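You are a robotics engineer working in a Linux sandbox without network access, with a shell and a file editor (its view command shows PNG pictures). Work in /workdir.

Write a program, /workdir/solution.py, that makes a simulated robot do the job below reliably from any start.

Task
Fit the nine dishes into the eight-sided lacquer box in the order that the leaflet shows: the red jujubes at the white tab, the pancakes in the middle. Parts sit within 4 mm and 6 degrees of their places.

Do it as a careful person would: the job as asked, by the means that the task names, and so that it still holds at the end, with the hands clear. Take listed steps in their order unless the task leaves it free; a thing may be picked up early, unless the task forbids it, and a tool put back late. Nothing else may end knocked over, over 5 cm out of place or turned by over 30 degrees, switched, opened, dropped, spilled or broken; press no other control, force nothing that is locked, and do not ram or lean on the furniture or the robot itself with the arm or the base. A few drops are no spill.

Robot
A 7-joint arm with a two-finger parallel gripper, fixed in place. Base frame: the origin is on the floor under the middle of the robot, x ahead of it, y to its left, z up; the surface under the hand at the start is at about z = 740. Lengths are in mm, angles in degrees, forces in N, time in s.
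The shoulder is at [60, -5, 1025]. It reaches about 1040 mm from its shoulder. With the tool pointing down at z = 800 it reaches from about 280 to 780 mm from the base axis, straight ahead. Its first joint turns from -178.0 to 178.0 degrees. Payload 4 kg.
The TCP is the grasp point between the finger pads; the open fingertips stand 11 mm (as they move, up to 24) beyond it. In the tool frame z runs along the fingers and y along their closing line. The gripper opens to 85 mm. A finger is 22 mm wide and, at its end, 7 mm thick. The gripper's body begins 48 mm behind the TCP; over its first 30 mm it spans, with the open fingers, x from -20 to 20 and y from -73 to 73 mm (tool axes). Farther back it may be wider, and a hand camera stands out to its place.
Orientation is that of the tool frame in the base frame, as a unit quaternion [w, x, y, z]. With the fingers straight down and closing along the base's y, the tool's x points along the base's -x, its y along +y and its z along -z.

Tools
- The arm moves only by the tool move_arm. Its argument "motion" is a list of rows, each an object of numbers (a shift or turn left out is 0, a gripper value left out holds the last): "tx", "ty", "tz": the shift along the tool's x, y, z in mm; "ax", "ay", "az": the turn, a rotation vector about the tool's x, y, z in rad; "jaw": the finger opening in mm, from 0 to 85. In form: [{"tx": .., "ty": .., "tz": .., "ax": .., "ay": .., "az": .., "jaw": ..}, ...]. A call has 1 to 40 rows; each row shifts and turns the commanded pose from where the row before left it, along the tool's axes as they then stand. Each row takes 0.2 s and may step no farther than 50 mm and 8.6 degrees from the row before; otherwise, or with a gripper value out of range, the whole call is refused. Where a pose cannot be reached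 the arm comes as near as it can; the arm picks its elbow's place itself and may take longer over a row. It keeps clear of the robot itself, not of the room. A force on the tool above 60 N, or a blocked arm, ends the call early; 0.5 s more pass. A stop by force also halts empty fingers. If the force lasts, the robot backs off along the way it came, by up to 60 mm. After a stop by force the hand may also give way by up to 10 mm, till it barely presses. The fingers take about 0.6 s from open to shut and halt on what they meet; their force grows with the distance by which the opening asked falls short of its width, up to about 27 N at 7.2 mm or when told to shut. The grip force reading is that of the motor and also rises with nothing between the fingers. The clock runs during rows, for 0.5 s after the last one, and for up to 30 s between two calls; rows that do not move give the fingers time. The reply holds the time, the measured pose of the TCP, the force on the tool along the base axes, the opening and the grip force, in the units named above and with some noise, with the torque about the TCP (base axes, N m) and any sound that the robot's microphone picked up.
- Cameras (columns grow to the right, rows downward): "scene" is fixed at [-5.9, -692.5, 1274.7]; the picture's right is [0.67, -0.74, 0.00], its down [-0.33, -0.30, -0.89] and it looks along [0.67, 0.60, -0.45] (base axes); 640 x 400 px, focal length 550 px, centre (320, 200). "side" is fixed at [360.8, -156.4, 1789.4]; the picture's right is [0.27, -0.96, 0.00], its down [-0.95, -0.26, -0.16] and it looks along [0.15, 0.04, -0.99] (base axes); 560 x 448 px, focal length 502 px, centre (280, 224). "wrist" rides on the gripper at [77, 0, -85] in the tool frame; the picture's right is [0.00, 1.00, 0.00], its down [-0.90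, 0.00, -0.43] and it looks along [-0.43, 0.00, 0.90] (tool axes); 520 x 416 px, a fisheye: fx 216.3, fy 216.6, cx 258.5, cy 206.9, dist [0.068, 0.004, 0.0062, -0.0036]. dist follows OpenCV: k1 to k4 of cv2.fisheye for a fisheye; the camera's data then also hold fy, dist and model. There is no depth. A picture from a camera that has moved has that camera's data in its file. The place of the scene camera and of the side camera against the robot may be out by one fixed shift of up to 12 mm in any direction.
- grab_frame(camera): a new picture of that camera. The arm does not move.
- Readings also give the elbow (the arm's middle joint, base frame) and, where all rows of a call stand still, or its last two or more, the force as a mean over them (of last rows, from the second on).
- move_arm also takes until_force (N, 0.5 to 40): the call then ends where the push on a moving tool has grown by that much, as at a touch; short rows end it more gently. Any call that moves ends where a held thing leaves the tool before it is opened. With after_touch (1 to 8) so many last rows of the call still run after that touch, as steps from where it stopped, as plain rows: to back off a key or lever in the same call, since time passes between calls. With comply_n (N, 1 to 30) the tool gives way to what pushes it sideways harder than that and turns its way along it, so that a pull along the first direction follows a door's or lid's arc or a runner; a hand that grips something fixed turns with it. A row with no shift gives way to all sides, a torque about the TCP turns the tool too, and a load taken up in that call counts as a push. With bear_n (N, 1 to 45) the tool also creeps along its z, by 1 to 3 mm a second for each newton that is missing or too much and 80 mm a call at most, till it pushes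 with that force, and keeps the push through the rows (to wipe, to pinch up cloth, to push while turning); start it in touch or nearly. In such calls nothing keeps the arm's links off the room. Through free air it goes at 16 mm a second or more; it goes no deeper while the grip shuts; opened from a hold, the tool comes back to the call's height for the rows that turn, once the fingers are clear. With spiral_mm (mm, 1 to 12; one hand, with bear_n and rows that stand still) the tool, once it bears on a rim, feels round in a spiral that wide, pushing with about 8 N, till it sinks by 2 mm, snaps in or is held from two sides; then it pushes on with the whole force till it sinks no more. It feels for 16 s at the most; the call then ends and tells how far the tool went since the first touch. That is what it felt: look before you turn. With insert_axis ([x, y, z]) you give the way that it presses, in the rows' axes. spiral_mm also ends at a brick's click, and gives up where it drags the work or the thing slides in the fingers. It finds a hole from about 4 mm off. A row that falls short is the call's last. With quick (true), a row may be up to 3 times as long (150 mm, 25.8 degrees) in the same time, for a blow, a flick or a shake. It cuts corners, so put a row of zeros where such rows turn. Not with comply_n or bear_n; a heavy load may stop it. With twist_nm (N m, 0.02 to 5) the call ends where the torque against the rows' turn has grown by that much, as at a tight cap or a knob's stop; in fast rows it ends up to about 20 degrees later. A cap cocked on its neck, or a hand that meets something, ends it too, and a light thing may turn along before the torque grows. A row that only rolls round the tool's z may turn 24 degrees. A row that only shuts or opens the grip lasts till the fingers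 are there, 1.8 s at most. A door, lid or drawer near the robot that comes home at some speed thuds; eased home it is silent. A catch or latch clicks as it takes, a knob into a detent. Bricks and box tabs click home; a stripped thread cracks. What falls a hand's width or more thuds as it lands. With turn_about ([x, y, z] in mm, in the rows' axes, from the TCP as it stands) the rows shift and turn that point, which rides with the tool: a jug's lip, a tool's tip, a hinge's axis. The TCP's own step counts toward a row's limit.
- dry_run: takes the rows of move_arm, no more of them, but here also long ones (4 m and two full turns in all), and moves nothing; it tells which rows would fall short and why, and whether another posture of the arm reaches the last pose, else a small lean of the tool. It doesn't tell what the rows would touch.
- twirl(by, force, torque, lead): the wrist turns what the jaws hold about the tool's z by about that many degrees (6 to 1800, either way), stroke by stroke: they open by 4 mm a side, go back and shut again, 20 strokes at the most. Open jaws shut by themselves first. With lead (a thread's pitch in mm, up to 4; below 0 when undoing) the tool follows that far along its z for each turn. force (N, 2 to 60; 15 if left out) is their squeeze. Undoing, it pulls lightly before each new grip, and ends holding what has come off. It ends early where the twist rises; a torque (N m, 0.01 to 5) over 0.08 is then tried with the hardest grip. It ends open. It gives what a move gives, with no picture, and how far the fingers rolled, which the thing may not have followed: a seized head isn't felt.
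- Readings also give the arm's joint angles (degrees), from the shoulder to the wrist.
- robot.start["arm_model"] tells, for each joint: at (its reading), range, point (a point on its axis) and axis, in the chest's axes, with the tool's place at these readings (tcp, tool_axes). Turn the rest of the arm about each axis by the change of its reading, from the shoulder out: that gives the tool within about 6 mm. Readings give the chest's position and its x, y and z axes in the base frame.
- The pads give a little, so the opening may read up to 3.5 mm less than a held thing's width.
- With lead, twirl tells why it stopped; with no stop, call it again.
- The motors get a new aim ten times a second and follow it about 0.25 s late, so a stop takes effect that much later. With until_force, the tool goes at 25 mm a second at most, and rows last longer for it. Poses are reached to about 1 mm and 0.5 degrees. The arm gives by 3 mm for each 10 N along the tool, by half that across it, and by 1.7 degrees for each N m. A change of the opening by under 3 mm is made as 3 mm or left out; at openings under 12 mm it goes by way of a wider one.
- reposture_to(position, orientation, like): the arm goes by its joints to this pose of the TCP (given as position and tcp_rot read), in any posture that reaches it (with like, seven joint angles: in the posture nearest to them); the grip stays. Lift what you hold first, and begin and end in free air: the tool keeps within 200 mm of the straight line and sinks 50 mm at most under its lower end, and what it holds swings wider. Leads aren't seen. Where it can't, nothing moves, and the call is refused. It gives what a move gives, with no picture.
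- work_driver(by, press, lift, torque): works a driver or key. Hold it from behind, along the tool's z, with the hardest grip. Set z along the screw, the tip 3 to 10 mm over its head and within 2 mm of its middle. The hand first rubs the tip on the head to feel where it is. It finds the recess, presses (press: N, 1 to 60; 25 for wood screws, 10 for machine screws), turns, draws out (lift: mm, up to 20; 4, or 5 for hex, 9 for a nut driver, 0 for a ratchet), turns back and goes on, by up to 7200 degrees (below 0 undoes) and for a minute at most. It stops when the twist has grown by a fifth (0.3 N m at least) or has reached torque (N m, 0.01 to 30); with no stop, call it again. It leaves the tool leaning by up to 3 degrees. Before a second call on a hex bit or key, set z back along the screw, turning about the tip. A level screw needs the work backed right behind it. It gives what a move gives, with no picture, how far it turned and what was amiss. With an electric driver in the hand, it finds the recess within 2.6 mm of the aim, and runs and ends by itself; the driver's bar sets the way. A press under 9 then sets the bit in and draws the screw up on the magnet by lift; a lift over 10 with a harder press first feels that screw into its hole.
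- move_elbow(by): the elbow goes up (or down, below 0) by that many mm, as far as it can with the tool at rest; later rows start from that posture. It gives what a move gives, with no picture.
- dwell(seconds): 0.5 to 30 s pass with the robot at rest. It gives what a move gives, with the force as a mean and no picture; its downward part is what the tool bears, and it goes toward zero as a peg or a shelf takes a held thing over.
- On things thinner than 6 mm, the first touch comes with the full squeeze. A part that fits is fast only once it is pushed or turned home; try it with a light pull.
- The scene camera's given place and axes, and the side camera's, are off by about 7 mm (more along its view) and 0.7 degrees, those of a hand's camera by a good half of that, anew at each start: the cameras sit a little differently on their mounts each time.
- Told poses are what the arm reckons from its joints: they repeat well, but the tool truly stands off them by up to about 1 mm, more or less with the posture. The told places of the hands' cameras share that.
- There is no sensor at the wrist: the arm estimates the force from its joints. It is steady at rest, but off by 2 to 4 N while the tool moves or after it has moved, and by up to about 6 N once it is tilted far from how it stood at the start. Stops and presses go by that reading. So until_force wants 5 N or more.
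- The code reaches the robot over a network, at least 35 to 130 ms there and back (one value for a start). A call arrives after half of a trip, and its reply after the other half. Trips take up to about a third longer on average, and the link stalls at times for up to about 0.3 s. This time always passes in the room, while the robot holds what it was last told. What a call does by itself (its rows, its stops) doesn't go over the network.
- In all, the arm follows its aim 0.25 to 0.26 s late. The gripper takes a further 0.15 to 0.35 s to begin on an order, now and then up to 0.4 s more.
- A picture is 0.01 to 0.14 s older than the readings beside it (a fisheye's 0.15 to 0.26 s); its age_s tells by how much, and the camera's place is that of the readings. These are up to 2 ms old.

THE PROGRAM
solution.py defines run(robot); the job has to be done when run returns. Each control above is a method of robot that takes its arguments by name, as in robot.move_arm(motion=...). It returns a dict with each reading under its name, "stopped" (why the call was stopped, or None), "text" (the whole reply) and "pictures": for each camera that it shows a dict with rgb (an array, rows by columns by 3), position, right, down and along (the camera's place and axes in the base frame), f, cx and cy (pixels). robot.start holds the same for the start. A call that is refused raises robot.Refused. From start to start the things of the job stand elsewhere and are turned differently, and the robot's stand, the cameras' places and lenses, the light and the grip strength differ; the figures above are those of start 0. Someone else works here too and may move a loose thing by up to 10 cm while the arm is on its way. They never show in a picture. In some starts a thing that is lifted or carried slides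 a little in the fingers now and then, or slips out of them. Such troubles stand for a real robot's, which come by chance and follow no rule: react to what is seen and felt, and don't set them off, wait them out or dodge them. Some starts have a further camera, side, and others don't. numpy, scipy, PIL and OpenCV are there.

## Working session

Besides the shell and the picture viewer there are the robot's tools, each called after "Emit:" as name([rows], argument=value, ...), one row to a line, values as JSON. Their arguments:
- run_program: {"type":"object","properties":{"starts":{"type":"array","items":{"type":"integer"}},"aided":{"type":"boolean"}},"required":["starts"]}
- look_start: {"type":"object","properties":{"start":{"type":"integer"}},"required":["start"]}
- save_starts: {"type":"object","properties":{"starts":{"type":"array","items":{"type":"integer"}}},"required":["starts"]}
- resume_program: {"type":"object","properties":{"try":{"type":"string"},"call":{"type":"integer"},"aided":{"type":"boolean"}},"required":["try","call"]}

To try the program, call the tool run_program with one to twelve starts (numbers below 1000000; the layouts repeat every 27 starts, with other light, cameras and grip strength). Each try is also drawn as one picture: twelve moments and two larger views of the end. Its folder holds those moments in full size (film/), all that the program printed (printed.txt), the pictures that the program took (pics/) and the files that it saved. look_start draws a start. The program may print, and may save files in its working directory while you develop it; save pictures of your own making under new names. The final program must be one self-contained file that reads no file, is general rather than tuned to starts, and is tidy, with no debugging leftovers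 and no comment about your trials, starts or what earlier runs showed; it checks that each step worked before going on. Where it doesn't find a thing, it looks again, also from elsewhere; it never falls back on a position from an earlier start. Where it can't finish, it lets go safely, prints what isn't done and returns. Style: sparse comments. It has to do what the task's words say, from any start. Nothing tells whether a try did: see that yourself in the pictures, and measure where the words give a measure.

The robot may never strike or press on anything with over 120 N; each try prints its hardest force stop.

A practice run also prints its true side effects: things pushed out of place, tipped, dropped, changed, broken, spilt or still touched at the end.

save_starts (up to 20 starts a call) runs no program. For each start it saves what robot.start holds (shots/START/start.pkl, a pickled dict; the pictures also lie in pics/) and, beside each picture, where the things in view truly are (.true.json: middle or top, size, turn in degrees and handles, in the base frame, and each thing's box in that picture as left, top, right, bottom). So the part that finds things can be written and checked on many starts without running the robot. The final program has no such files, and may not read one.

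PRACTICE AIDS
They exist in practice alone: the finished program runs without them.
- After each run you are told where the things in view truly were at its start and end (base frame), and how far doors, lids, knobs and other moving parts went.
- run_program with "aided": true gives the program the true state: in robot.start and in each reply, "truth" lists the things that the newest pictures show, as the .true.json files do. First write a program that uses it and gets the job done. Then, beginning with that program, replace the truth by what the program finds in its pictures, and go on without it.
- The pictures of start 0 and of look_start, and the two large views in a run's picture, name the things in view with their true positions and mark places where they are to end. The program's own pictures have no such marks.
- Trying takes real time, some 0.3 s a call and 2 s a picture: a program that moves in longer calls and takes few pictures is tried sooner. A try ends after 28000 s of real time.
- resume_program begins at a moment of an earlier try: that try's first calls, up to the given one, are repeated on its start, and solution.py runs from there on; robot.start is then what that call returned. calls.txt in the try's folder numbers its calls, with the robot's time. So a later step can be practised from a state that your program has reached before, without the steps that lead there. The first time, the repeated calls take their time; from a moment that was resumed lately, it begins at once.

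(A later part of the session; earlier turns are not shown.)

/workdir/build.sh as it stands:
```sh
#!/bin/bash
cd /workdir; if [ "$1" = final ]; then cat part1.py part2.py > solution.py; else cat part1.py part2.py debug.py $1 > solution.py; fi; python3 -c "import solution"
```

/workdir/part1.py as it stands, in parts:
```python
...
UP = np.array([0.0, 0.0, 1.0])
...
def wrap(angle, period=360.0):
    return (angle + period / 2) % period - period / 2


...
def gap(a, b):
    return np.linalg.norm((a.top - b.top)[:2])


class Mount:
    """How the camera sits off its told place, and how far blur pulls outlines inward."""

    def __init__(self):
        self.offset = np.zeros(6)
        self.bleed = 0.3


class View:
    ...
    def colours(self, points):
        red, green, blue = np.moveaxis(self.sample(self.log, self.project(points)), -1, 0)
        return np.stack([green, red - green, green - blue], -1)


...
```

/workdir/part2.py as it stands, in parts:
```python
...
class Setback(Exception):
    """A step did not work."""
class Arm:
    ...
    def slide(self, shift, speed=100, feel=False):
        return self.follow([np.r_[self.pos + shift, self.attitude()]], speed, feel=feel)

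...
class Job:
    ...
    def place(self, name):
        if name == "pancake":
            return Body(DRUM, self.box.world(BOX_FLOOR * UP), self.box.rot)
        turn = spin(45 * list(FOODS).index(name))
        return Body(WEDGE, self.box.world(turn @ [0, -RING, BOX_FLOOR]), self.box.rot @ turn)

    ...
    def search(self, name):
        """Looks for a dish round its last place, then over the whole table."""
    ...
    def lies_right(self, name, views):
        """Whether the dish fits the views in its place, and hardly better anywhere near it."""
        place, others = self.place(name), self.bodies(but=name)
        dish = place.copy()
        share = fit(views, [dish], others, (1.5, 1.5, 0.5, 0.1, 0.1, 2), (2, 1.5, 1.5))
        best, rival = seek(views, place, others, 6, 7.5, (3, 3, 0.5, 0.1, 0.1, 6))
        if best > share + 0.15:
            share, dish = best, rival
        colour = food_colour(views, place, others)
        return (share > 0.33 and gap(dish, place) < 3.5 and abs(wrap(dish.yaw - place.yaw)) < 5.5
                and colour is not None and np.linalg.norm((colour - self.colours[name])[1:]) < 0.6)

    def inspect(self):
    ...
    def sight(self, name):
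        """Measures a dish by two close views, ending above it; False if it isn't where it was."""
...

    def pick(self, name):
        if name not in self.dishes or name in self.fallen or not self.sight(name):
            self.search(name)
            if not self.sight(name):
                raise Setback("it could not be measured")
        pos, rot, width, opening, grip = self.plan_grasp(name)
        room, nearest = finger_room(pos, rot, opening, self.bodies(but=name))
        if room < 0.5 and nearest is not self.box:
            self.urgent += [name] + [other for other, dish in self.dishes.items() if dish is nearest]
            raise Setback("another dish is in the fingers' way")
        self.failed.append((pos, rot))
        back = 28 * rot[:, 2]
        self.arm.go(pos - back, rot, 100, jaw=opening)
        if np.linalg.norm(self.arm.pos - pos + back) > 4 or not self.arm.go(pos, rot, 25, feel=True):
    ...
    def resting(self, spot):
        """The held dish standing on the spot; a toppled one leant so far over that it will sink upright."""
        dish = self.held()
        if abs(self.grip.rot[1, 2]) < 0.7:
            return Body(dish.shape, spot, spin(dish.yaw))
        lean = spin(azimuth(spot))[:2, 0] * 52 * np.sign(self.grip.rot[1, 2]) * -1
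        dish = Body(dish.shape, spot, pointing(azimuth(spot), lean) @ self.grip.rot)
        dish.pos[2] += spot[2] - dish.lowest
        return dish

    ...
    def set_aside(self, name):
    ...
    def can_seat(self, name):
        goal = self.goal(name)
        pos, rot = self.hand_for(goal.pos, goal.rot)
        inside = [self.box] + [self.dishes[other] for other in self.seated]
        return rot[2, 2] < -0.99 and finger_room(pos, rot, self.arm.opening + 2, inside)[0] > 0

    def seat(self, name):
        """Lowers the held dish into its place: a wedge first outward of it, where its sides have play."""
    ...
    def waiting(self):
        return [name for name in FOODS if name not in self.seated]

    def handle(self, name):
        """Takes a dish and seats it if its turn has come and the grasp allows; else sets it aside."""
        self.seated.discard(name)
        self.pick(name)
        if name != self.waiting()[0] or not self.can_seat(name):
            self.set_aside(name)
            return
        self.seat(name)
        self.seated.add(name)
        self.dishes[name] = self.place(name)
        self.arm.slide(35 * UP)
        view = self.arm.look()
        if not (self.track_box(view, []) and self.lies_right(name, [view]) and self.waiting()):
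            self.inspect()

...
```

Emit:
resume_program(try="013_start20", call=255, aided=true)

```text
start 20: the program ran to its end; ended at 492 s after 56 calls; force stops 0; side effects: none; picture: runs/014_start20/film.png
truly, at the start (base frame, mm): eight-sided lacquer box middle [595.0, 57.0, 753.0], turned -92.0 degrees; jujube dish middle [655.0, -128.0, 760.0], turned -167.0 degrees; chestnut dish middle [668.0, 247.0, 760.0], turned -125.0 degrees; sesame sweet dish middle [532.0, 247.0, 760.0], turned -10.0 degrees; pine nut dish middle [495.0, -138.0, 760.0], turned 73.0 degrees; ginkgo nut dish middle [668.0, 363.0, 760.0], turned -70.0 degrees; persimmon dish middle [506.0, -308.0, 760.0], turned -97.0 degrees; walnut dish middle [665.0, -298.0, 760.0], turned -72.0 degrees; rice puff dish middle [532.0, 363.0, 760.0], turned 80.0 degrees; pancake dish middle [580.0, -218.0, 767.0], turned -77.0 degrees; cream feast tray middle [600.0, 305.0, 746.0], turned -90.0 degrees
truly, at the end (base frame, mm): eight-sided lacquer box middle [595.0, 57.0, 753.0], turned -92.0 degrees; jujube dish middle [543.0, 59.0, 768.0], turned -91.0 degrees; chestnut dish middle [559.0, 16.0, 768.0], turned -47.0 degrees; sesame sweet dish middle [599.0, -3.0, 768.0], turned -2.0 degrees; pine nut dish middle [643.0, 13.0, 768.0], turned 43.0 degrees; ginkgo nut dish middle [662.0, 53.0, 768.0], turned 87.0 degrees; persimmon dish middle [506.0, -308.0, 760.0], turned -97.0 degrees; walnut dish middle [665.0, -298.0, 760.0], turned -72.0 degrees; rice puff dish middle [532.0, 363.0, 760.0], turned 80.0 degrees; pancake dish middle [580.0, -218.0, 767.0], turned -77.0 degrees; cream feast tray middle [600.0, 305.0, 746.0], turned -90.0 degrees;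 grey feast tray middle [580.0, -218.0, 746.0], turned -87.0 degrees; platter leaflet middle [873.0, 107.0, 873.0], turned -89.0 degrees
(most recent call last):
  File "solution.py", line 1166, in run
    try: _run(robot)
         ~~~~^^^^^^^
  File "solution.py", line 1096, in run
    job.work()
    ~~~~~~~~^^
  File "solution.py", line 1082, in work
    self.handle(name)
    ~~~~~~~~~~~^^^^^^
  File "solution.py", line 1193, in _handle
    if len(self.seated) > n: raise RuntimeError('enough')
                             ^^^^^^^^^^^^^^^^^^^^^^^^^^^^
RuntimeError: enough

   mv t491 [547.6  50.  916.    5.9   0.   -0. ] err[ 0.4 -0.1  0.   0.5 -0.1 -0.1] F[2.9 1.8 1. ] w84.8 j[-7 89 -3]  
   look 17
   mv t492 [548.   49.9 917.    6.3  -0.1  -0.1] err[ 0.1 -0.1  0.   0.1  0.  -0. ] F[ 2.5  2.3 -0.9] w84.8 j[-7 89 -3]  
RESULT FAIL [428.6 143.    0. ] [  1.1   1.    2.1   0.6   1.7 428.6 418.1 265.  275.8]
END 492.3 17
                                                                                                                                                                                                                                                                                                                                                                                                                                                                                                                                                                                                                                                                                                                                                                                                                                                                                                                                                                                                                                                                                                                                                                                                                                                                                                                                                                                                                                                                                                                          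                                                                                                                                                                                                                                           .
```

```bash
cd /workdir; cut -c1-200 runs/014_start20/printed.txt | grep -v "^     " | head -90; wc -l part1.py part2.py
```

```text
   mv t390 [649.9 105.  900.   10.1   0.   -0. ] err[ 0.4  0.3 -0.8  0.2  0.  -0.2] F[2.6 1.  0. ] w84.8 j[-5 64 -2]  
   look 1
   mv t392 [571.5  94.3 900.   10.4   0.   -0. ] err[-0.1  0.6  0.7 -0.1  0.   0. ] F[ 3.1  0.7 -0.7] w84.8 j[-5 84 -3]  
   look 2
   mv t394 [550.  174.6 900.   19.6   0.   -0. ] err[-0.1 -0.3 -0.2 -0.3  0.1  0.1] F[1.6 0.8 0.3] w84.8 j[-8 84 -4]  
   look 3
   mv t395 [623.2 204.6 900.   20.    0.   -0. ] err[ 0.4 -0.1  0.1 -0.2  0.1  0. ] F[ 1.2  0.9 -2. ] w84.8 j[-7 64 -3]  
   look 4
FALLEN ginkgo nut 1 7 s 0.00 [658.3 155.9 818.1] y-164 t17 true ([693.0, 150.0, 762.0], 152.0, 90)
TOPPLED ginkgo nut 1 9 s 0.64 [692.8 149.3 763.9] y-140 t90 true ([693.0, 150.0, 762.0], 152.0, 90)
  plan ginkgo nut [692.9 149.5 805.5] [152.1  -0.2   0.1] tw 139 open 50
   mv t416 [660.2  87.9 895.5 152.1  -0.2   0.1] err[ 0.8  0.3 -0.   0.3 -0.1  0.2] F[1.3 0.8 0.4] w50.0 j[-38  60 126]  
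   look 5
   mv t418 [693.  149.7 870.5 152.1  -0.2   0.1] err[-0.3 -0.1  0.8  0.3 -0.1 -0.1] F[-0.6  1.2 -0.1] w50.0 j[-36  49 124]  
   look 6
SIGHT ginkgo nut True [699.9 163.5 763.2] y-140.5 t89.6
  plan ginkgo nut [692.5 149.7 805.1] [151.7  -0.4   0.2] tw 138 open 50
   mv t420 [692.6 149.9 833.1 151.7  -0.4   0.2] err[-0.2  0.2 -0.7 -0.4  0.1 -0. ] F[ 1.3  0.3 -0.2] w50.0 j[-35  51 122]  
   mv t422 [692.5 149.7 805.1 151.7  -0.4   0.2] err[ 0.4 -0.2 -0.6  0.1  0.1 -0. ] F[2.5 0.6 1.1] w50.0 j[-34  53 122] feel 
   mv t423 [692.5 149.7 805.1 151.7  -0.4   0.2] err[ 0.2  0.3  0.7  0.1  0.1 -0. ] F[3.1 0.9 0.4] w50.0 j[-34  53 122]  
   jaws 0 32.0 43.7
   mv t427 [692.  149.9 842.6 151.8  -0.3   0.2] err[ 0.3 -0.1  0.1  0.   0.   0. ] F[ 2.2  0.1 -0.7] w32.0 j[-35  50 123]  
   look 7
HOLD ginkgo nut True [-0.4 16.3 40.2] 0.0 at [700.2 163.8 802.4] y-140.7 t89.6
CAN ginkgo nut False
SPOT ginkgo nut [432.9 138.7 756.8] y88.0 t38.0
   mv t432 [440.8 118.6 840.6  20.4  48.7  18.1] err[ 0.4  0.3 -0.3  0.3 -0.3  0.3] F[-1.4  2.5 -0.7] w32.0 j[-30  99  44]  
   mv t437 [440.8 118.6 782.3  20.4  48.7  18.1] err[-0.3 -0.4  9.5 -0.1  0.1  0.1] F[-0.5  0.2  0.6] w32.0 j[-29  99  47] feel stopped in row 20: the force on the tool changed by as much as was ask
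   jaws 50 50.0 0.0
   mv t440 [454.4  81.3 822.5  20.4  48.8  18.3] err[-0.4 -0.1 -0.2 -0.1 -0.1 -0.2] F[ 1.1 -0.8 -0.1] w50.0 j[-28  95  46]  
   mv t441 [454.   81.2 840.   20.2  48.7  18.1] err[0.3 0.1 0.2 0.  0.  0. ] F[-0.2  1.3  0.3] w50.0 j[-29  95  45]  
   mv t444 [429.3  84.9 900.   13.    0.   -0. ] err[ 0.4 -0.   0.1 -0.1  0.2  0.1] F[ 2.  -0.5 -0.5] w84.8 j[-11 111  -5]  
   look 8
   mv t445 [352.2  67.3 900.   13.    0.   -0. ] err[-0.4 -0.1 -0.2 -0.1 -0.2 -0.1] F[1.8 1.2 0.4] w84.8 j[-12 125  -4]  
   look 9
   mv t447 [325.1 140.1 900.   27.8   0.   -0. ] err[-0.3  0.7  0.   0.2 -0.1 -0.1] F[2.  1.1 1.5] w84.8 j[-18 125  -6]  
   look 10
   mv t448 [395.1 177.1 900.   27.9   0.   -0. ] err[ 0.7 -0.7 -0.3  0.2  0.4  0.2] F[ 0.8 -0.4  0.9] w84.8 j[-17 111  -7]  
   look 11
FALLEN ginkgo nut 8 8 s 0.87 [434.8 135.5 757.2] y92 t1 true ([435.0, 137.0, 756.0], 92.0, 0)
  plan ginkgo nut [434.5 135.4 778.1] [91.9  0.  -1. ] tw 72 open 74
   mv t459 [363.3 133.1 868.1  91.9   0.   -1. ] err[-0.4 -0.2  0.3 -0.3 -0.2  0.1] F[ 2.9  1.4 -0.4] w74.0 j[-32 123  48]  
   look 12
   mv t461 [433.3 135.4 843.1  91.9   0.   -1. ] err[ 0.8  0.2 -0.1  0.2 -0.2  0.1] F[3.1 1.7 1.6] w74.0 j[-28 113  50]  
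   look 13
SIGHT ginkgo nut True [435.  135.7 740.2] y91.9 t0.0
  plan ginkgo nut [435.  135.7 777. ] [91.9  0.   0. ] tw 72 open 74
   mv t463 [435.  135.7 805.   91.9   0.    0. ] err[-0.6  0.5  0.3 -0.3  0.2 -0.3] F[ 1.6 -1.9  0. ] w74.0 j[-25 114  48]  
   mv t464 [435.  135.7 777.   91.9   0.    0. ] err[-0.1 -0.3 -0.3  0.4 -0.1  0.2] F[3.5 0.1 0.5] w74.0 j[-23 114  46] feel 
   jaws 0 56.0 43.5
   mv t468 [434.9 135.3 814.1  92.1  -0.2   0.3] err[-0.1  0.1 -0.4 -0.   0.   0. ] F[ 3.6  1.1 -1.1] w56.0 j[-26 113  49]  
   look 14
HOLD ginkgo nut True [ 0.   0.4 37.4] 0.3 at [435.  135.3 776.3] y92.1 t0.6
CAN ginkgo nut True
   mv t470 [434.8 135.4 817.8  92.1  -0.2   0.3] err[-0.2 -0.1 -0.4  0.   0.   0. ] F[ 3.3 -0.3 -1.2] w56.0 j[-27 113  49]  
   mv t474 [661.3  52.9 835.4  87.7   0.3   0. ] err[ 0.2 -0.4  0.8  0.2 -0.  -0.2] F[ 1.4  1.6 -0.6] w56.0 j[-26  66  69]  
   look 15
HOLD ginkgo nut True [ 0.6  0.5 42.1] 0.7 at [662.1  53.3 794.1] y87.9 t0.4
BOX True [602.2  55.4 740. ] y-92.4 t0.0
   mv t476 [665.2  51.7 840.1  87.6   0.7   0. ] err[ 0.6  0.3 -0.1 -0.3  0.2  0. ] F[ 0.4 -0.2 -0.1] w56.0 j[-26  65  69] feel 
   mv t478 [665.2  51.7 815.1  87.6   0.7   0. ] err[-0.3  0.  -0.4  0.2  0.1  0.1] F[ 1.   0.3 -1.1] w56.0 j[-25  66  69] feel 
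   mv t478 [660.   51.9 815.1  87.6   0.7   0. ] err[-0.2  0.3  0.9 -0.2 -0.4 -0.1] F[1.6 0.3 0.6] w56.0 j[-25  68  68] feel 
   mv t480 [660.   51.9 799.1  87.6   0.7   0. ] err[-0.  -0.  -0.6  0.3  0.1  0.1] F[ 2.1  1.8 -0.8] w56.0 j[-25  69  69] feel 
   mv t481 [661.2  51.9 797.1  87.6   0.7   0. ] err[-0.  -0.1 -0.2 -0.2  0.1 -0. ] F[ 1.3  0.4 -1.3] w56.0 j[-25  68  68] feel 
   mv t483 [661.2  51.9 787.1  87.6   0.7   0. ] err[-0.3 -0.5  7.4 -0.2  0.1 -0. ] F[1.5 0.5 0.2] w56.0 j[-24  68  68] feel stopped in row 5: the force on the tool changed by as much as was aske
   jaws 64 64.8 0.1
   mv t486 [661.   50.8 844.6  87.4   0.8  -0. ] err[-0.3  0.1  0.1 -0.   0.   0. ] F[2.5 2.1 1.7] w64.8 j[-26  66  70]  
   mv t488 [660.7  50.9 879.7  87.4   0.8  -0. ] err[0.3 0.2 0.  0.  0.  0. ] F[ 2.8  0.6 -0.1] w64.8 j[-26  64  70]  
   look 16
BOX True [602.4  55.6 740. ] y-92.5 t0.0
LIES ginkgo nut True
CRASH Traceback (most recent call last):
  File "solution.py", line 1166, in run
    try: _run(robot)
  File "solution.py", line 1096, in run
    job.work()
    ~~~~~~~~^^
  File "solution.py", line 1082, in work
    self.handle(name)
    ~~~~~~~~~~~^^^^^^
  File "solution.py", line 1193, in _handle
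    if len(self.seated) > n: raise RuntimeError('enough')
RuntimeError: enough

   mv t491 [547.6  50.  916.    5.9   0.   -0. ] err[ 0.4 -0.1  0.   0.5 -0.1 -0.1] F[2.9 1.8 1. ] w84.8 j[-7 89 -3]  
   look 17
   mv t492 [548.   49.9 917.    6.3  -0.1  -0.1] err[ 0.1 -0.1  0.   0.1  0.  -0. ] F[ 2.5  2.3 -0.9] w84.8 j[-7 89 -3]  
RESULT FAIL [428.6 143.    0. ] [  1.1   1.    2.1   0.6   1.7 428.6 418.1 265.  275.8]
END 492.3 17
  545 part1.py
  556 part2.py
 1101 total
```

View /workdir/runs/014_start20/film.png

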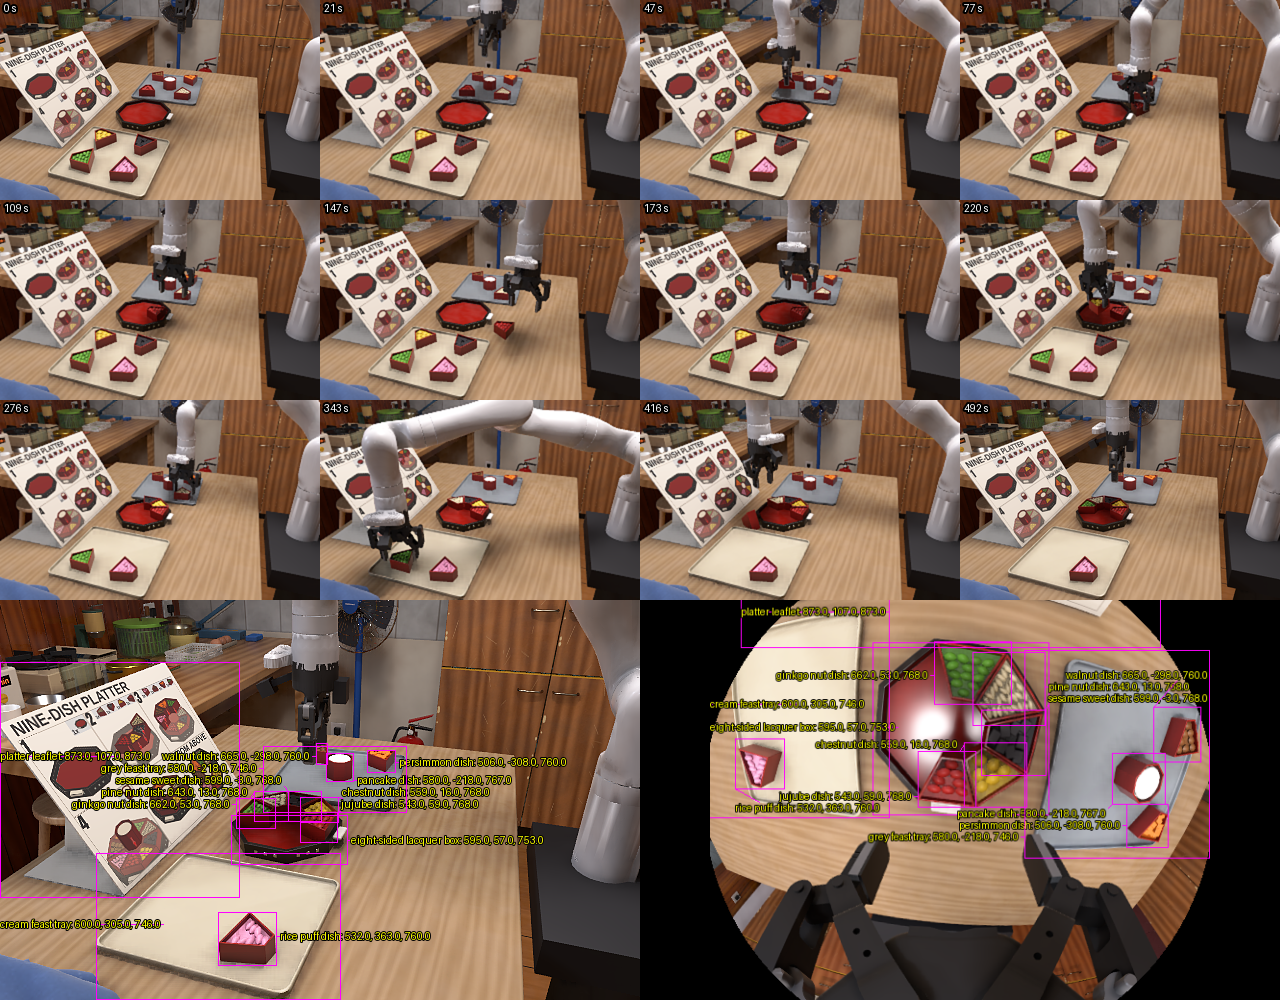

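```bash
cd /workdir; cp part1.py part1_v2.py; cp part2.py part2_v2.py; python3 - <<'E'
s=open('part2.py').read()
def rep(a,b):
    global s
    assert s.count(a)==1,(a,s.count(a))
    s=s.replace(a,b)
rep('''        return (share > 0.33 and gap(dish, place) < 3.5 and abs(wrap(dish.yaw - place.yaw)) < 5.5
                and colour is not None and np.linalg.norm((colour - self.colours[name])[1:]) < 0.6)
''','''        return (share > 0.33 and close(dish, place, 3.5, 5.5)
                and colour is not None and np.linalg.norm((colour - self.colours[name])[1:]) < 0.6)
''')
rep('''    def pick(self, name):
        if name not in self.dishes or name in self.fallen or not self.sight(name):
            self.search(name)
            if not self.sight(name):
                raise Setback("it could not be measured")
        pos''','''    def locate(self, name):
        if name not in self.dishes or name in self.fallen or not self.sight(name):
            self.search(name)
            if not self.sight(name):
                raise Setback("it could not be measured")

    def pick(self, name):
        pos''')
rep('''        self.seated.discard(name)
        self.pick(name)
        if name != self.waiting()[0] or not self.can_seat(name):
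            self.set_aside(name)
            return
        self.seat(name)
        self.seated.add(name)
        self.dishes[name] = self.place(name)
        self.arm.slide(35 * UP)
''','''        due = name == self.waiting()[0]
        self.seated.discard(name)
        self.locate(name)
        if due and close(self.dishes[name], self.place(name), 2.5, 4):
            self.settle(name)
            return
        self.pick(name)
        if not due or not self.can_seat(name):
            self.set_aside(name)
            return
        self.seat(name)
        self.settle(name)
        self.arm.slide(35 * UP)
''')
rep('''    def handle(self, name):
''','''    def settle(self, name):
        self.seated.add(name)
        self.fallen.discard(name)
        self.dishes[name] = self.place(name)

    def handle(self, name):
''')
rep("* 52 * np.sign(self.grip.rot[1, 2]) * -1","* -52 * np.sign(self.grip.rot[1, 2])")
open('part2.py','w').write(s)
s=open('part1.py').read()
rep('''class Mount:
''','''def close(a, b, distance, angle):
    turn = abs(wrap(a.yaw - b.yaw, a.shape.period))
    return np.linalg.norm(a.centre - b.centre) < distance and max(turn, a.tilt) < angle


class Mount:
''')
open('part1.py','w').write(s)
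E
./build.sh
```

```text
(no output)
```

Emit:
run_program(starts=[1,3,4,6,9,12,15,16], aided=true)

```text
start 1: the program ran to its end; ended at 371 s after 254 calls; force stops 0; side effects: none; picture: runs/015_start1/film.png
truly, at the start (base frame, mm): eight-sided lacquer box middle [626.0, 118.0, 753.0], turned -89.0 degrees; jujube dish middle [660.0, -66.0, 760.0], turned -167.0 degrees; chestnut dish middle [668.0, 297.0, 760.0], turned -125.0 degrees; sesame sweet dish middle [532.0, 297.0, 760.0], turned -10.0 degrees; pine nut dish middle [501.0, -76.0, 760.0], turned 73.0 degrees; ginkgo nut dish middle [685.0, 429.0, 760.0], turned 6.0 degrees; persimmon dish middle [511.0, -245.0, 760.0], turned -97.0 degrees; walnut dish middle [677.0, -264.0, 760.0], turned -101.0 degrees; rice puff dish middle [532.0, 413.0, 760.0], turned 80.0 degrees; pancake dish middle [586.0, -156.0, 767.0], turned -77.0 degrees; grey feast tray middle [586.0, -156.0, 746.0], turned -87.0 degrees
truly, at the end (base frame, mm): eight-sided lacquer box middle [626.0, 118.0, 753.0], turned -89.0 degrees; jujube dish middle [575.0, 117.0, 768.0], turned -89.0 degrees; chestnut dish middle [592.0, 76.0, 768.0], turned -44.0 degrees; sesame sweet dish middle [635.0, 59.0, 768.0], turned 1.0 degrees; pine nut dish middle [677.0, 77.0, 768.0], turned 46.0 degrees; ginkgo nut dish middle [693.0, 119.0, 768.0], turned 91.0 degrees; persimmon dish middle [676.0, 159.0, 768.0], turned 136.0 degrees; walnut dish middle [634.0, 177.0, 768.0], turned -179.0 degrees; rice puff dish middle [592.0, 159.0, 768.0], turned -134.0 degrees; pancake dish middle [635.0, 117.0, 775.0], turned -44.0 degrees; platter leaflet middle [874.0, 80.0, 873.0], turned -89.0 degrees;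 cream feast tray middle [600.0, 355.0, 746.0], turned -90.0 degrees; grey feast tray middle [586.0, -156.0, 746.0], turned -87.0 degrees
4.67, 0.6, 0.71]
LIES persimmon True
     fit 0.76 [693.7 118.6 752.1] y90.7 t0.0
     seek 0.75 d [0.2 0.2 0.2] -0.1 tilt 0.0
     col [4.91, -0.4, 0.93]
LIES ginkgo nut True
     fit 0.72 [676.7  76.2 752.2] y45.8 t0.0
     seek 0.72 d [0.1 0.  0.2] 0.2 tilt 0.0
     col [5.11, 0.08, 0.24]
LIES pine nut True
INSPECT 9
   mv t369 [567.8 168.9 920.   18.6   0.1   0.1] err[ 0.5 -0.2 -0.2  0.   0.   0. ] F[ 0.3 -0.9 -0.7] w85.1 j[-8 78 -3]  
All nine dishes are in the box.
   mv t370 [580.4 106.7 916.   11.6   0.   -0. ] err[0.2 0.2 0.9 0.  0.  0. ] F[ 3.3 -0.8  1.6] w85.1 j[-6 80 -3]  
   look 68
   mv t371 [580.6 106.9 917.9  11.6   0.   -0. ] err[ 0.4  0.3 -0.4 -0.  -0.   0.1] F[3.3 0.2 0.2] w85.1 j[-6 79 -3]  
RESULT OK [1.9 0.  0. ] [0.1 1.1 0.2 0.6 0.2 1.9 1.  0.5 1.5]
END 371.4 68
                                                                                                                                                                                                                                                                                                                                                                                                                                                                                                                                                                                                                                                                                                                                                                                                                                                                                                                                                                                                                                                                                                                                                                                                                                                                                                                                                                                                                                                                                                                         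                                                                                                                                                                                                                                            .

start 3: the program ran to its end; ended at 389 s after 255 calls; force stops 0; side effects: none; picture: runs/015_start3/film.png
truly, at the start (base frame, mm): eight-sided lacquer box middle [629.0, 113.0, 753.0], turned -88.0 degrees; jujube dish middle [681.0, -64.0, 760.0], turned -168.0 degrees; chestnut dish middle [668.0, 297.0, 760.0], turned -125.0 degrees; sesame sweet dish middle [532.0, 297.0, 760.0], turned -10.0 degrees; pine nut dish middle [521.0, -70.0, 760.0], turned 72.0 degrees; ginkgo nut dish middle [683.0, 417.0, 760.0], turned -150.0 degrees; persimmon dish middle [528.0, -240.0, 760.0], turned -98.0 degrees; walnut dish middle [714.0, -258.0, 760.0], turned -107.0 degrees; rice puff dish middle [532.0, 413.0, 760.0], turned 80.0 degrees; pancake dish middle [605.0, -152.0, 767.0], turned -78.0 degrees; cream feast tray middle [600.0, 355.0, 746.0], turned -90.0 degrees
truly, at the end (base frame, mm): eight-sided lacquer box middle [629.0, 113.0, 753.0], turned -88.0 degrees; jujube dish middle [578.0, 111.0, 768.0], turned -88.0 degrees; chestnut dish middle [596.0, 70.0, 768.0], turned -43.0 degrees; sesame sweet dish middle [639.0, 54.0, 768.0], turned 2.0 degrees; pine nut dish middle [679.0, 72.0, 768.0], turned 47.0 degrees; ginkgo nut dish middle [696.0, 114.0, 768.0], turned 92.0 degrees; persimmon dish middle [678.0, 155.0, 768.0], turned 137.0 degrees; walnut dish middle [636.0, 172.0, 768.0], turned -179.0 degrees; rice puff dish middle [593.0, 153.0, 768.0], turned -134.0 degrees; pancake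 dish middle [637.0, 114.0, 775.0], turned -44.0 degrees; platter leaflet middle [871.0, 78.0, 873.0], turned -91.0 degrees; cream feast tray middle [600.0, 355.0, 746.0], turned -90.0 degrees; grey feast tray middle [605.0, -152.0, 746.0], turned -88.0 degrees
.09]
LIES pancake True
     fit 0.70 [577.9 110.1 752. ] y-88.1 t0.0
     seek 0.70 d [ 3.3 -0.1  0. ] 0.5 tilt 0.0
     col [4.03, 1.13, 0.14]
LIES jujube True
     fit 0.78 [696.8 112.9 752.1] y91.3 t0.0
     seek 0.80 d [-0.4  0.2  0.1] 0.3 tilt 0.0
     col [4.96, -0.35, 0.97]
LIES ginkgo nut True
INSPECT 9
   mv t387 [571.4 163.8 920.   17.9  -0.1   0.1] err[ 0.2  0.1 -0.6 -0.   0.   0. ] F[-2.1  3.4  1.6] w85.2 j[ 3 78  2]  
All nine dishes are in the box.
   mv t388 [583.5 101.8 916.   11.    0.   -0. ] err[-0.4 -0.4  0.6  0.  -0.2  0.1] F[-1.   0.5  3.3] w85.2 j[ 4 79  2]  
   look 69
   mv t389 [583.1 101.4 917.6  11.   -0.2   0.1] err[ 0.2  0.2 -0.2  0.  -0.1 -0. ] F[-1.   0.2  2.9] w85.2 j[ 4 79  2]  
RESULT OK [1.6 1.  0. ] [0.2 0.8 0.3 1.5 1.3 1.6 1.1 1.  0.7]
END 389.4 69
                                                                                                                                                                                                                                                                                                                                                                                                                                                                                                                                                                                                                                                                                                                                                                                                                                                                                                                                                                                                                                                                                                                                                                                                                                                                                                                                                                                             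                                                                                                                                                                                                                                                                                                                                                                        .

start 4: the program ran to its end; ended at 378 s after 251 calls; force stops 0; side effects: none; picture: runs/015_start4/film.png
truly, at the start (base frame, mm): eight-sided lacquer box middle [518.0, -441.0, 753.0], turned -143.0 degrees; jujube dish middle [390.0, -604.0, 760.0], turned 155.0 degrees; chestnut dish middle [682.0, -333.0, 760.0], turned -170.0 degrees; sesame sweet dish middle [586.0, -237.0, 760.0], turned -55.0 degrees; pine nut dish middle [258.0, -512.0, 760.0], turned 35.0 degrees; ginkgo nut dish middle [768.0, -280.0, 760.0], turned -38.0 degrees; persimmon dish middle [161.0, -652.0, 760.0], turned -135.0 degrees; walnut dish middle [329.0, -709.0, 760.0], turned -127.0 degrees; rice puff dish middle [668.0, -155.0, 760.0], turned 35.0 degrees; pancake dish middle [275.0, -628.0, 767.0], turned -115.0 degrees; cream feast tray middle [675.0, -244.0, 746.0], turned -135.0 degrees
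truly, at the end (base frame, mm): eight-sided lacquer box middle [518.0, -441.0, 753.0], turned -143.0 degrees; jujube dish middle [487.0, -400.0, 768.0], turned -143.0 degrees; chestnut dish middle [464.0, -439.0, 768.0], turned -98.0 degrees; sesame sweet dish middle [476.0, -483.0, 768.0], turned -53.0 degrees; pine nut dish middle [514.0, -506.0, 768.0], turned -8.0 degrees; ginkgo nut dish middle [559.0, -494.0, 768.0], turned 37.0 degrees; persimmon dish middle [582.0, -455.0, 768.0], turned 82.0 degrees; walnut dish middle [570.0, -412.0, 768.0], turned 127.0 degrees; rice puff dish middle [531.0, -389.0, 768.0], turned 172.0 degrees; pancake dish middle [523.0, -447.0, 775.0], turned -98.0 degrees; platter leaflet middle [693.0, -608.0, 873.0], turned -135.0 degrees; cream feast tray middle [675.0, -244.0, 746.0], turned -135.0 degrees; grey feast tray middle [275.0, -628.0, 746.0], turned -125.0 degrees
 walnut True
     fit 0.87 [ 522.4 -446.6  752.2] y-143.0 t0.0
     seek 0.88 d [-0.  -0.5  0.2] -0.4 tilt 0.0
     col [5.55, 0.01, 0.07]
LIES pancake True
     fit 0.80 [ 581.4 -455.1  752.1] y82.2 t0.0
     seek 0.82 d [0.3 0.2 0. ] 0.1 tilt 0.0
     col [4.89, 0.62, 0.71]
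LIES persimmon True
INSPECT 9
   mv t375 [ 528.  -363.6  920.   -37.6    0.1   -0.1] err[0.2 0.  0.1 0.  0.  0. ] F[1.  0.6 0.3] w85.2 j[ 3 64  2]  
All nine dishes are in the box.
   mv t376 [ 483.1 -408.8  916.   -44.     0.    -0. ] err[-0.1  0.3  0.2  0.1  0.1 -0.1] F[ 0.3 -0.3 -1.2] w85.2 j[ 5 66  3]  
   look 64
   mv t378 [ 483.  -408.5  917.2  -43.9    0.1   -0.1] err[-0.1 -0.1  0.1 -0.   0.   0. ] F[ 0.2  0.4 -2.3] w85.2 j[ 5 66  3]  
RESULT OK [1. 0. 0.] [0.4 0.4 0.3 0.6 0.8 1.  0.1 0.  0.4]
END 377.6 64
                                                                                                                                                                                                                                                                                                                                                                                                                                                                                                                                                                                                                                                                                                                                                                                                                                                                                                                                                                                                                                                                                                                                                                                                                                                                                                                                                                                                                                                                                                                                                                                                                                                                                                                                                                     .

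start 6: the program ran to its end; ended at 344 s after 241 calls; force stops 0; side effects: none; picture: runs/015_start6/film.png
truly, at the start (base frame, mm): eight-sided lacquer box middle [644.0, 49.0, 753.0], turned -95.0 degrees; jujube dish middle [651.0, -145.0, 760.0], turned -161.0 degrees; chestnut dish middle [668.0, 247.0, 760.0], turned -125.0 degrees; sesame sweet dish middle [532.0, 247.0, 760.0], turned -10.0 degrees; pine nut dish middle [493.0, -170.0, 760.0], turned 79.0 degrees; ginkgo nut dish middle [681.0, 382.0, 760.0], turned -12.0 degrees; persimmon dish middle [520.0, -338.0, 760.0], turned -91.0 degrees; walnut dish middle [629.0, -322.0, 760.0], turned 165.0 degrees; rice puff dish middle [532.0, 363.0, 760.0], turned 80.0 degrees; pancake dish middle [585.0, -242.0, 767.0], turned -71.0 degrees; cream feast tray middle [600.0, 305.0, 746.0], turned -90.0 degrees; platter leaflet middle [868.0, 100.0, 873.0], turned -90.0 degrees
truly, at the end (base frame, mm): eight-sided lacquer box middle [645.0, 49.0, 753.0], turned -95.0 degrees; jujube dish middle [594.0, 54.0, 768.0], turned -95.0 degrees; chestnut dish middle [607.0, 10.0, 768.0], turned -50.0 degrees; sesame sweet dish middle [648.0, -11.0, 768.0], turned -6.0 degrees; pine nut dish middle [690.0, 2.0, 768.0], turned 39.0 degrees; ginkgo nut dish middle [712.0, 43.0, 768.0], turned 85.0 degrees; persimmon dish middle [699.0, 85.0, 768.0], turned 130.0 degrees; walnut dish middle [659.0, 107.0, 768.0], turned 175.0 degrees; rice puff dish middle [616.0, 94.0, 768.0], turned -140.0 degrees; pancake dish middle [654.0, 48.0, 775.0], turned -51.0 degrees; platter leaflet middle [868.0, 100.0, 873.0], turned -90.0 degrees; cream feast tray middle [600.0, 305.0, 746.0],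 turned -90.0 degrees; grey feast tray middle [585.0, -242.0, 746.0], turned -81.0 degrees
.15, 0.22, 1.05]
LIES chestnut True
     fit 0.60 [594.7  53.7 752. ] y-95.3 t0.0
     seek 0.59 d [-0.  -0.1  0.1] 0.5 tilt 0.0
     col [4.09, 1.06, 0.09]
LIES jujube True
     fit 0.89 [660.2 107.3 751.7] y174.7 t0.0
     seek 0.90 d [-0.3  0.1 -0.3] 0.4 tilt 0.0
     col [4.34, 0.37, 0.35]
LIES walnut True
INSPECT 9
   mv t342 [594.2 106.6 920.   11.4  -0.1  -0.2] err[-0.3 -0.2  0.5  0.   0.   0. ] F[1.4 0.5 2.7] w85.0 j[ 5 77  3]  
All nine dishes are in the box.
   mv t343 [599.2  43.7 916.    4.6   0.   -0. ] err[ 0.3  0.4 -0.3 -0.   0.1  0. ] F[ 2.3 -0.4  0.7] w85.0 j[ 7 78  4]  
   look 66
   mv t344 [599.5  44.1 916.7   4.6   0.1   0. ] err[0.  0.  0.6 0.  0.  0. ] F[ 2.1 -0.6  0.5] w85.0 j[ 7 78  4]  
RESULT OK [1.5 1.  0. ] [0.6 0.9 0.6 1.4 0.3 1.5 0.9 1.1 1.1]
END 344.2 66
                                                                                                                                                                                                                                                                                                                                                                                                                                                                                                                                                                                                                                                                                                                                                                                                                                                                                                                                                                                                                                                                                                                                                                                                                                                                                                                                                                                                                                                                                                                                                                        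                                                                                                                                                                                             .

start 9: the program ran to its end; ended at 318 s after 218 calls; force stops 0; side effects: none; picture: runs/015_start9/film.png
truly, at the start (base frame, mm): eight-sided lacquer box middle [596.0, 73.0, 753.0], turned -90.0 degrees; jujube dish middle [656.0, -120.0, 760.0], turned -169.0 degrees; chestnut dish middle [668.0, 247.0, 760.0], turned -125.0 degrees; sesame sweet dish middle [532.0, 247.0, 760.0], turned -10.0 degrees; pine nut dish middle [496.0, -123.0, 760.0], turned 71.0 degrees; ginkgo nut dish middle [701.0, 363.0, 760.0], turned -94.0 degrees; persimmon dish middle [500.0, -293.0, 760.0], turned -99.0 degrees; walnut dish middle [674.0, -316.0, 760.0], turned -131.0 degrees; rice puff dish middle [532.0, 363.0, 760.0], turned 80.0 degrees; pancake dish middle [578.0, -207.0, 767.0], turned -79.0 degrees; cream feast tray middle [600.0, 305.0, 746.0], turned -90.0 degrees
truly, at the end (base frame, mm): eight-sided lacquer box middle [596.0, 73.0, 753.0], turned -90.0 degrees; jujube dish middle [546.0, 72.0, 768.0], turned -90.0 degrees; chestnut dish middle [563.0, 31.0, 768.0], turned -45.0 degrees; sesame sweet dish middle [604.0, 13.0, 768.0], turned 0.0 degrees; pine nut dish middle [647.0, 31.0, 768.0], turned 45.0 degrees; ginkgo nut dish middle [664.0, 73.0, 768.0], turned 90.0 degrees; persimmon dish middle [646.0, 115.0, 768.0], turned 135.0 degrees; walnut dish middle [605.0, 132.0, 768.0], turned 180.0 degrees; rice puff dish middle [563.0, 115.0, 768.0], turned -135.0 degrees; pancake dish middle [605.0, 73.0, 775.0], turned -45.0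 degrees; cream feast tray middle [600.0, 305.0, 746.0], turned -90.0 degrees; grey feast tray middle [578.0, -207.0, 746.0], turned -89.0 degrees; platter leaflet middle [869.0, 1.0, 873.0], turned -90.0 degrees
IES sesame sweet True
     fit 0.66 [546.   72.6 752.1] y-89.6 t0.0
     seek 0.67 d [ 2.8  0.  -0. ] 0.5 tilt 0.0
     col [3.99, 1.12, 0.17]
LIES jujube True
     fit 0.85 [563.9 114.9 751.9] y-135.5 t0.0
     seek 0.87 d [-0.2  0.7  0.1] 0.7 tilt 0.0
     col [4.76, 0.47, -0.11]
LIES rice puff True
INSPECT 9
   mv t316 [543.  127.6 920.   15.2   0.   -0.2] err[-0.6  0.  -0.1 -0.1 -0.  -0. ] F[-0.8 -0.6 -0.2] w85.1 j[24 88 13]  
All nine dishes are in the box.
   mv t317 [550.9  65.7 916.    7.6   0.   -0. ] err[ 0.3  0.  -0.2  0.2 -0.   0.3] F[-1.3 -0.2 -0.2] w85.1 j[27 88 14]  
   look 58
   mv t318 [551.2  65.7 916.8   7.8  -0.    0.3] err[ 0.   0.1  0.3 -0.   0.  -0.1] F[-0.6 -0.8 -1.1] w85.1 j[27 88 14]  
RESULT OK [1.4 0.  0. ] [1.4 0.8 1.  1.3 1.  0.4 1.  0.8 1. ]
END 318.3 58
                                                                                                                                                                                                                                                                                                                                                                                                                                                                                                                                                                                                                                                                                                                                                                                                                                                                                                                                                                                                                                                                                                                                                                                                                                                                                                                                                                                                                                              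                                                                                                                                                                                                                                                                                                                       .

start 12: the program ran to its end; ended at 312 s after 220 calls; force stops 0; side effects: none; picture: runs/015_start12/film.png
truly, at the start (base frame, mm): eight-sided lacquer box middle [603.0, 95.0, 753.0], turned -94.0 degrees; jujube dish middle [646.0, -94.0, 760.0], turned -164.0 degrees; chestnut dish middle [668.0, 297.0, 760.0], turned -125.0 degrees; sesame sweet dish middle [532.0, 297.0, 760.0], turned -10.0 degrees; pine nut dish middle [487.0, -111.0, 760.0], turned 76.0 degrees; ginkgo nut dish middle [688.0, 396.0, 760.0], turned -167.0 degrees; persimmon dish middle [505.0, -280.0, 760.0], turned -94.0 degrees; walnut dish middle [668.0, -280.0, 760.0], turned -169.0 degrees; rice puff dish middle [532.0, 413.0, 760.0], turned 80.0 degrees; pancake dish middle [575.0, -187.0, 767.0], turned -74.0 degrees; cream feast tray middle [600.0, 355.0, 746.0], turned -90.0 degrees
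truly, at the end (base frame, mm): eight-sided lacquer box middle [603.0, 94.0, 753.0], turned -94.0 degrees; jujube dish middle [551.0, 97.0, 768.0], turned -94.0 degrees; chestnut dish middle [567.0, 54.0, 768.0], turned -49.0 degrees; sesame sweet dish middle [607.0, 35.0, 768.0], turned -3.0 degrees; pine nut dish middle [649.0, 49.0, 768.0], turned 41.0 degrees; ginkgo nut dish middle [670.0, 89.0, 768.0], turned 86.0 degrees; persimmon dish middle [656.0, 131.0, 768.0], turned 131.0 degrees; walnut dish middle [616.0, 153.0, 768.0], turned 176.0 degrees; rice puff dish middle [571.0, 138.0, 768.0], turned -139.0 degrees; pancake dish middle [611.0, 94.0, 775.0], turned -49.0 degrees; platter leaflet middle [862.0, 101.0, 873.0], turned -90.0 degrees; grey feast tray middle [575.0, -187.0, 746.0], turned -84.0 degrees; cream feast tray middle [600.0, 355.0, 746.0], turned -90.0 degrees
8, 0.32]
LIES pine nut True
     fit 0.88 [611.5  93.5 752.4] y-94.1 t0.0
     seek 0.88 d [-0.3  0.3  0.4] 0.1 tilt 0.0
     col [5.43, 0.11, 0.14]
LIES pancake True
     fit 0.75 [567.   53.5 752.3] y-48.5 t0.0
     seek 0.74 d [1.3 0.2 0.4] 0.7 tilt 0.0
     col [5.03, 0.3, 1.15]
LIES chestnut True
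INSPECT 9
   mv t310 [546.3 145.6 920.   16.9  -0.    0.1] err[ 0.1  0.   1.  -0.1  0.   0. ] F[ 1.2 -0.6  1.2] w85.1 j[22 85 12]  
All nine dishes are in the box.
   mv t311 [556.9  84.  916.    9.6   0.   -0. ] err[ 0.5  0.5 -0.5  0.3 -0.1 -0. ] F[ 0.3 -0.9  1.1] w85.1 j[24 86 13]  
   look 58
   mv t312 [557.4  84.5 916.5   9.9  -0.1  -0. ] err[ 0.3  0.1 -0.1  0.   0.   0. ] F[ 0.2 -0.9  1. ] w85.1 j[24 86 13]  
RESULT OK [1.3 1.  0. ] [1.3 0.9 0.4 0.7 0.4 1.3 1.1 1.3 0.6]
END 312.5 58
                                                                                                                                                                                                                                                                                                                                                                                                                                                                                                                                                                                                                                                                                                                                                                                                                                                                                                                                                                                                                                                                                                                                                                                                                                                                                                                                                                                                                                                                                                                                                                                                                                                                                                                                                                     .

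start 15: the program ran to its end; ended at 371 s after 247 calls; force stops 0; side effects: none; picture: runs/015_start15/film.png
truly, at the start (base frame, mm): eight-sided lacquer box middle [539.0, -383.0, 753.0], turned -133.0 degrees; jujube dish middle [450.0, -569.0, 760.0], turned 142.0 degrees; chestnut dish middle [718.0, -298.0, 760.0], turned -170.0 degrees; sesame sweet dish middle [622.0, -201.0, 760.0], turned -55.0 degrees; pine nut dish middle [342.0, -450.0, 760.0], turned 22.0 degrees; ginkgo nut dish middle [821.0, -240.0, 760.0], turned 166.0 degrees; persimmon dish middle [216.0, -564.0, 760.0], turned -148.0 degrees; walnut dish middle [313.0, -690.0, 760.0], turned 50.0 degrees; rice puff dish middle [704.0, -119.0, 760.0], turned 35.0 degrees; pancake dish middle [333.0, -567.0, 767.0], turned -128.0 degrees; cream feast tray middle [711.0, -208.0, 746.0], turned -135.0 degrees
truly, at the end (base frame, mm): eight-sided lacquer box middle [540.0, -383.0, 753.0], turned -134.0 degrees; jujube dish middle [503.0, -347.0, 768.0], turned -135.0 degrees; chestnut dish middle [486.0, -389.0, 768.0], turned -89.0 degrees; sesame sweet dish middle [504.0, -431.0, 768.0], turned -44.0 degrees; pine nut dish middle [545.0, -448.0, 768.0], turned 1.0 degrees; ginkgo nut dish middle [587.0, -430.0, 768.0], turned 45.0 degrees; persimmon dish middle [604.0, -389.0, 768.0], turned 91.0 degrees; walnut dish middle [587.0, -347.0, 768.0], turned 136.0 degrees; rice puff dish middle [544.0, -329.0, 768.0], turned -180.0 degrees; pancake dish middle [545.0, -389.0, 775.0], turned -90.0 degrees; cream feast tray middle [711.0, -208.0, 746.0], turned -135.0 degrees; platter leaflet middle [704.0, -587.0, 873.0], turned -138.0 degrees; grey feast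 tray middle [333.0, -567.0, 746.0], turned -138.0 degrees
 True
     fit 0.85 [ 544.7 -388.4  752.3] y-134.7 t0.0
     seek 0.89 d [ 0.1 -0.2  0.3] -0.5 tilt 0.0
     col [5.56, 0.0, 0.0]
LIES pancake True
     fit 0.93 [ 503.6 -430.8  752.2] y-44.0 t0.0
     seek 0.94 d [0.4 0.3 0.2] 0.7 tilt 0.0
     col [4.31, 0.03, 0.0]
LIES sesame sweet True
INSPECT 9
   mv t368 [ 541.4 -304.5  920.   -32.2   -0.4   -0.1] err[0.4 0.  0.7 0.  0.  0. ] F[ 0.9 -0.2 -0.6] w85.1 j[ 6 70  3]  
All nine dishes are in the box.
   mv t369 [ 502.  -354.   916.   -38.7    0.    -0. ] err[ 0.2 -0.6 -1.3  0.   0.4 -0. ] F[ 1.7 -0.2 -1.7] w85.1 j[ 8 71  4]  
   look 67
   mv t370 [ 502.2 -354.6  915.7  -38.7    0.4   -0. ] err[-0.4  0.   0.5  0.  -0.   0. ] F[ 1.4  0.1 -1.8] w85.1 j[ 8 71  4]  
RESULT OK [1.8 1.  0. ] [0.7 1.  0.8 1.8 1.3 1.7 0.9 0.9 0.9]
END 370.5 67
                                                                                                                                                                                                                                                                                                                                                                                                                                                                                                                                                                                                                                                                                                                                                                                                                                                                                                                                                                                                                                                                                                                                                                                                                                                                                                                                                                                                                                                                                                                                                                                                        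                                                                                                                                                             .

start 16: the program ran to its end; ended at 383 s after 258 calls; force stops 0; side effects: none; picture: runs/015_start16/film.png
truly, at the start (base frame, mm): eight-sided lacquer box middle [631.0, 39.0, 753.0], turned -96.0 degrees; jujube dish middle [683.0, -151.0, 760.0], turned -167.0 degrees; chestnut dish middle [668.0, 247.0, 760.0], turned -125.0 degrees; sesame sweet dish middle [532.0, 247.0, 760.0], turned -10.0 degrees; pine nut dish middle [523.0, -158.0, 760.0], turned 73.0 degrees; ginkgo nut dish middle [699.0, 374.0, 760.0], turned -7.0 degrees; persimmon dish middle [531.0, -328.0, 760.0], turned -97.0 degrees; walnut dish middle [708.0, -297.0, 760.0], turned -146.0 degrees; rice puff dish middle [532.0, 363.0, 760.0], turned 80.0 degrees; pancake dish middle [607.0, -239.0, 767.0], turned -77.0 degrees; grey feast tray middle [607.0, -239.0, 746.0], turned -87.0 degrees
truly, at the end (base frame, mm): eight-sided lacquer box middle [631.0, 39.0, 753.0], turned -96.0 degrees; jujube dish middle [580.0, 45.0, 768.0], turned -96.0 degrees; chestnut dish middle [593.0, 1.0, 768.0], turned -51.0 degrees; sesame sweet dish middle [632.0, -20.0, 768.0], turned -6.0 degrees; pine nut dish middle [675.0, -8.0, 768.0], turned 39.0 degrees; ginkgo nut dish middle [698.0, 33.0, 768.0], turned 84.0 degrees; persimmon dish middle [685.0, 76.0, 768.0], turned 129.0 degrees; walnut dish middle [645.0, 98.0, 768.0], turned 174.0 degrees; rice puff dish middle [602.0, 85.0, 768.0], turned -141.0 degrees; pancake dish middle [638.0, 39.0, 775.0], turned -52.0 degrees; platter leaflet middle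 [869.0, 48.0, 873.0], turned -89.0 degrees; cream feast tray middle [600.0, 305.0, 746.0], turned -90.0 degrees; grey feast tray middle [607.0, -239.0, 746.0], turned -87.0 degrees
42, -0.2]
LIES rice puff True
     fit 0.75 [638.3  38.3 752.2] y-97.0 t0.0
     seek 0.78 d [ 0.2 -0.4  0.2] -1.8 tilt 0.0
     col [5.42, 0.02, 0.04]
LIES pancake True
     fit 0.63 [592.4   0.7 752.1] y-50.9 t0.0
     seek 0.67 d [ 0.6 -0.1  0.1] 0.1 tilt 0.0
     col [5.06, 0.2, 1.01]
LIES chestnut True
INSPECT 9
   mv t380 [579.8  98.  920.   10.8   0.   -0.1] err[ 0.2  0.1  0.2 -0.   0.1  0. ] F[-1.8  0.   1.1] w85.2 j[-6 80 -3]  
All nine dishes are in the box.
   mv t381 [583.8  34.8 916.    3.8   0.   -0. ] err[-0.3 -0.4 -0.6  0.2 -0.1 -0. ] F[-2.8  0.   0.4] w85.2 j[-4 81 -2]  
   look 72
   mv t383 [583.5  34.4 916.4   4.   -0.1  -0. ] err[0.1 0.  0.1 0.  0.  0. ] F[-2.9  0.7  0.5] w85.2 j[-4 81 -2]  
RESULT OK [1.3 1.  0. ] [0.7 0.1 0.9 1.1 1.1 0.7 1.2 1.  1.3]
END 382.6 72
                                                                                                                                                                                                                                                                                                                                                                                                                                                                                                                                                                                                                                                                                                                                                                                                                                                                                                                                                                                                                                                                                                                                                                                                                                                                                                                                                                                                                                                                             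                                                                                                                                                                                                                                                                                        .
```

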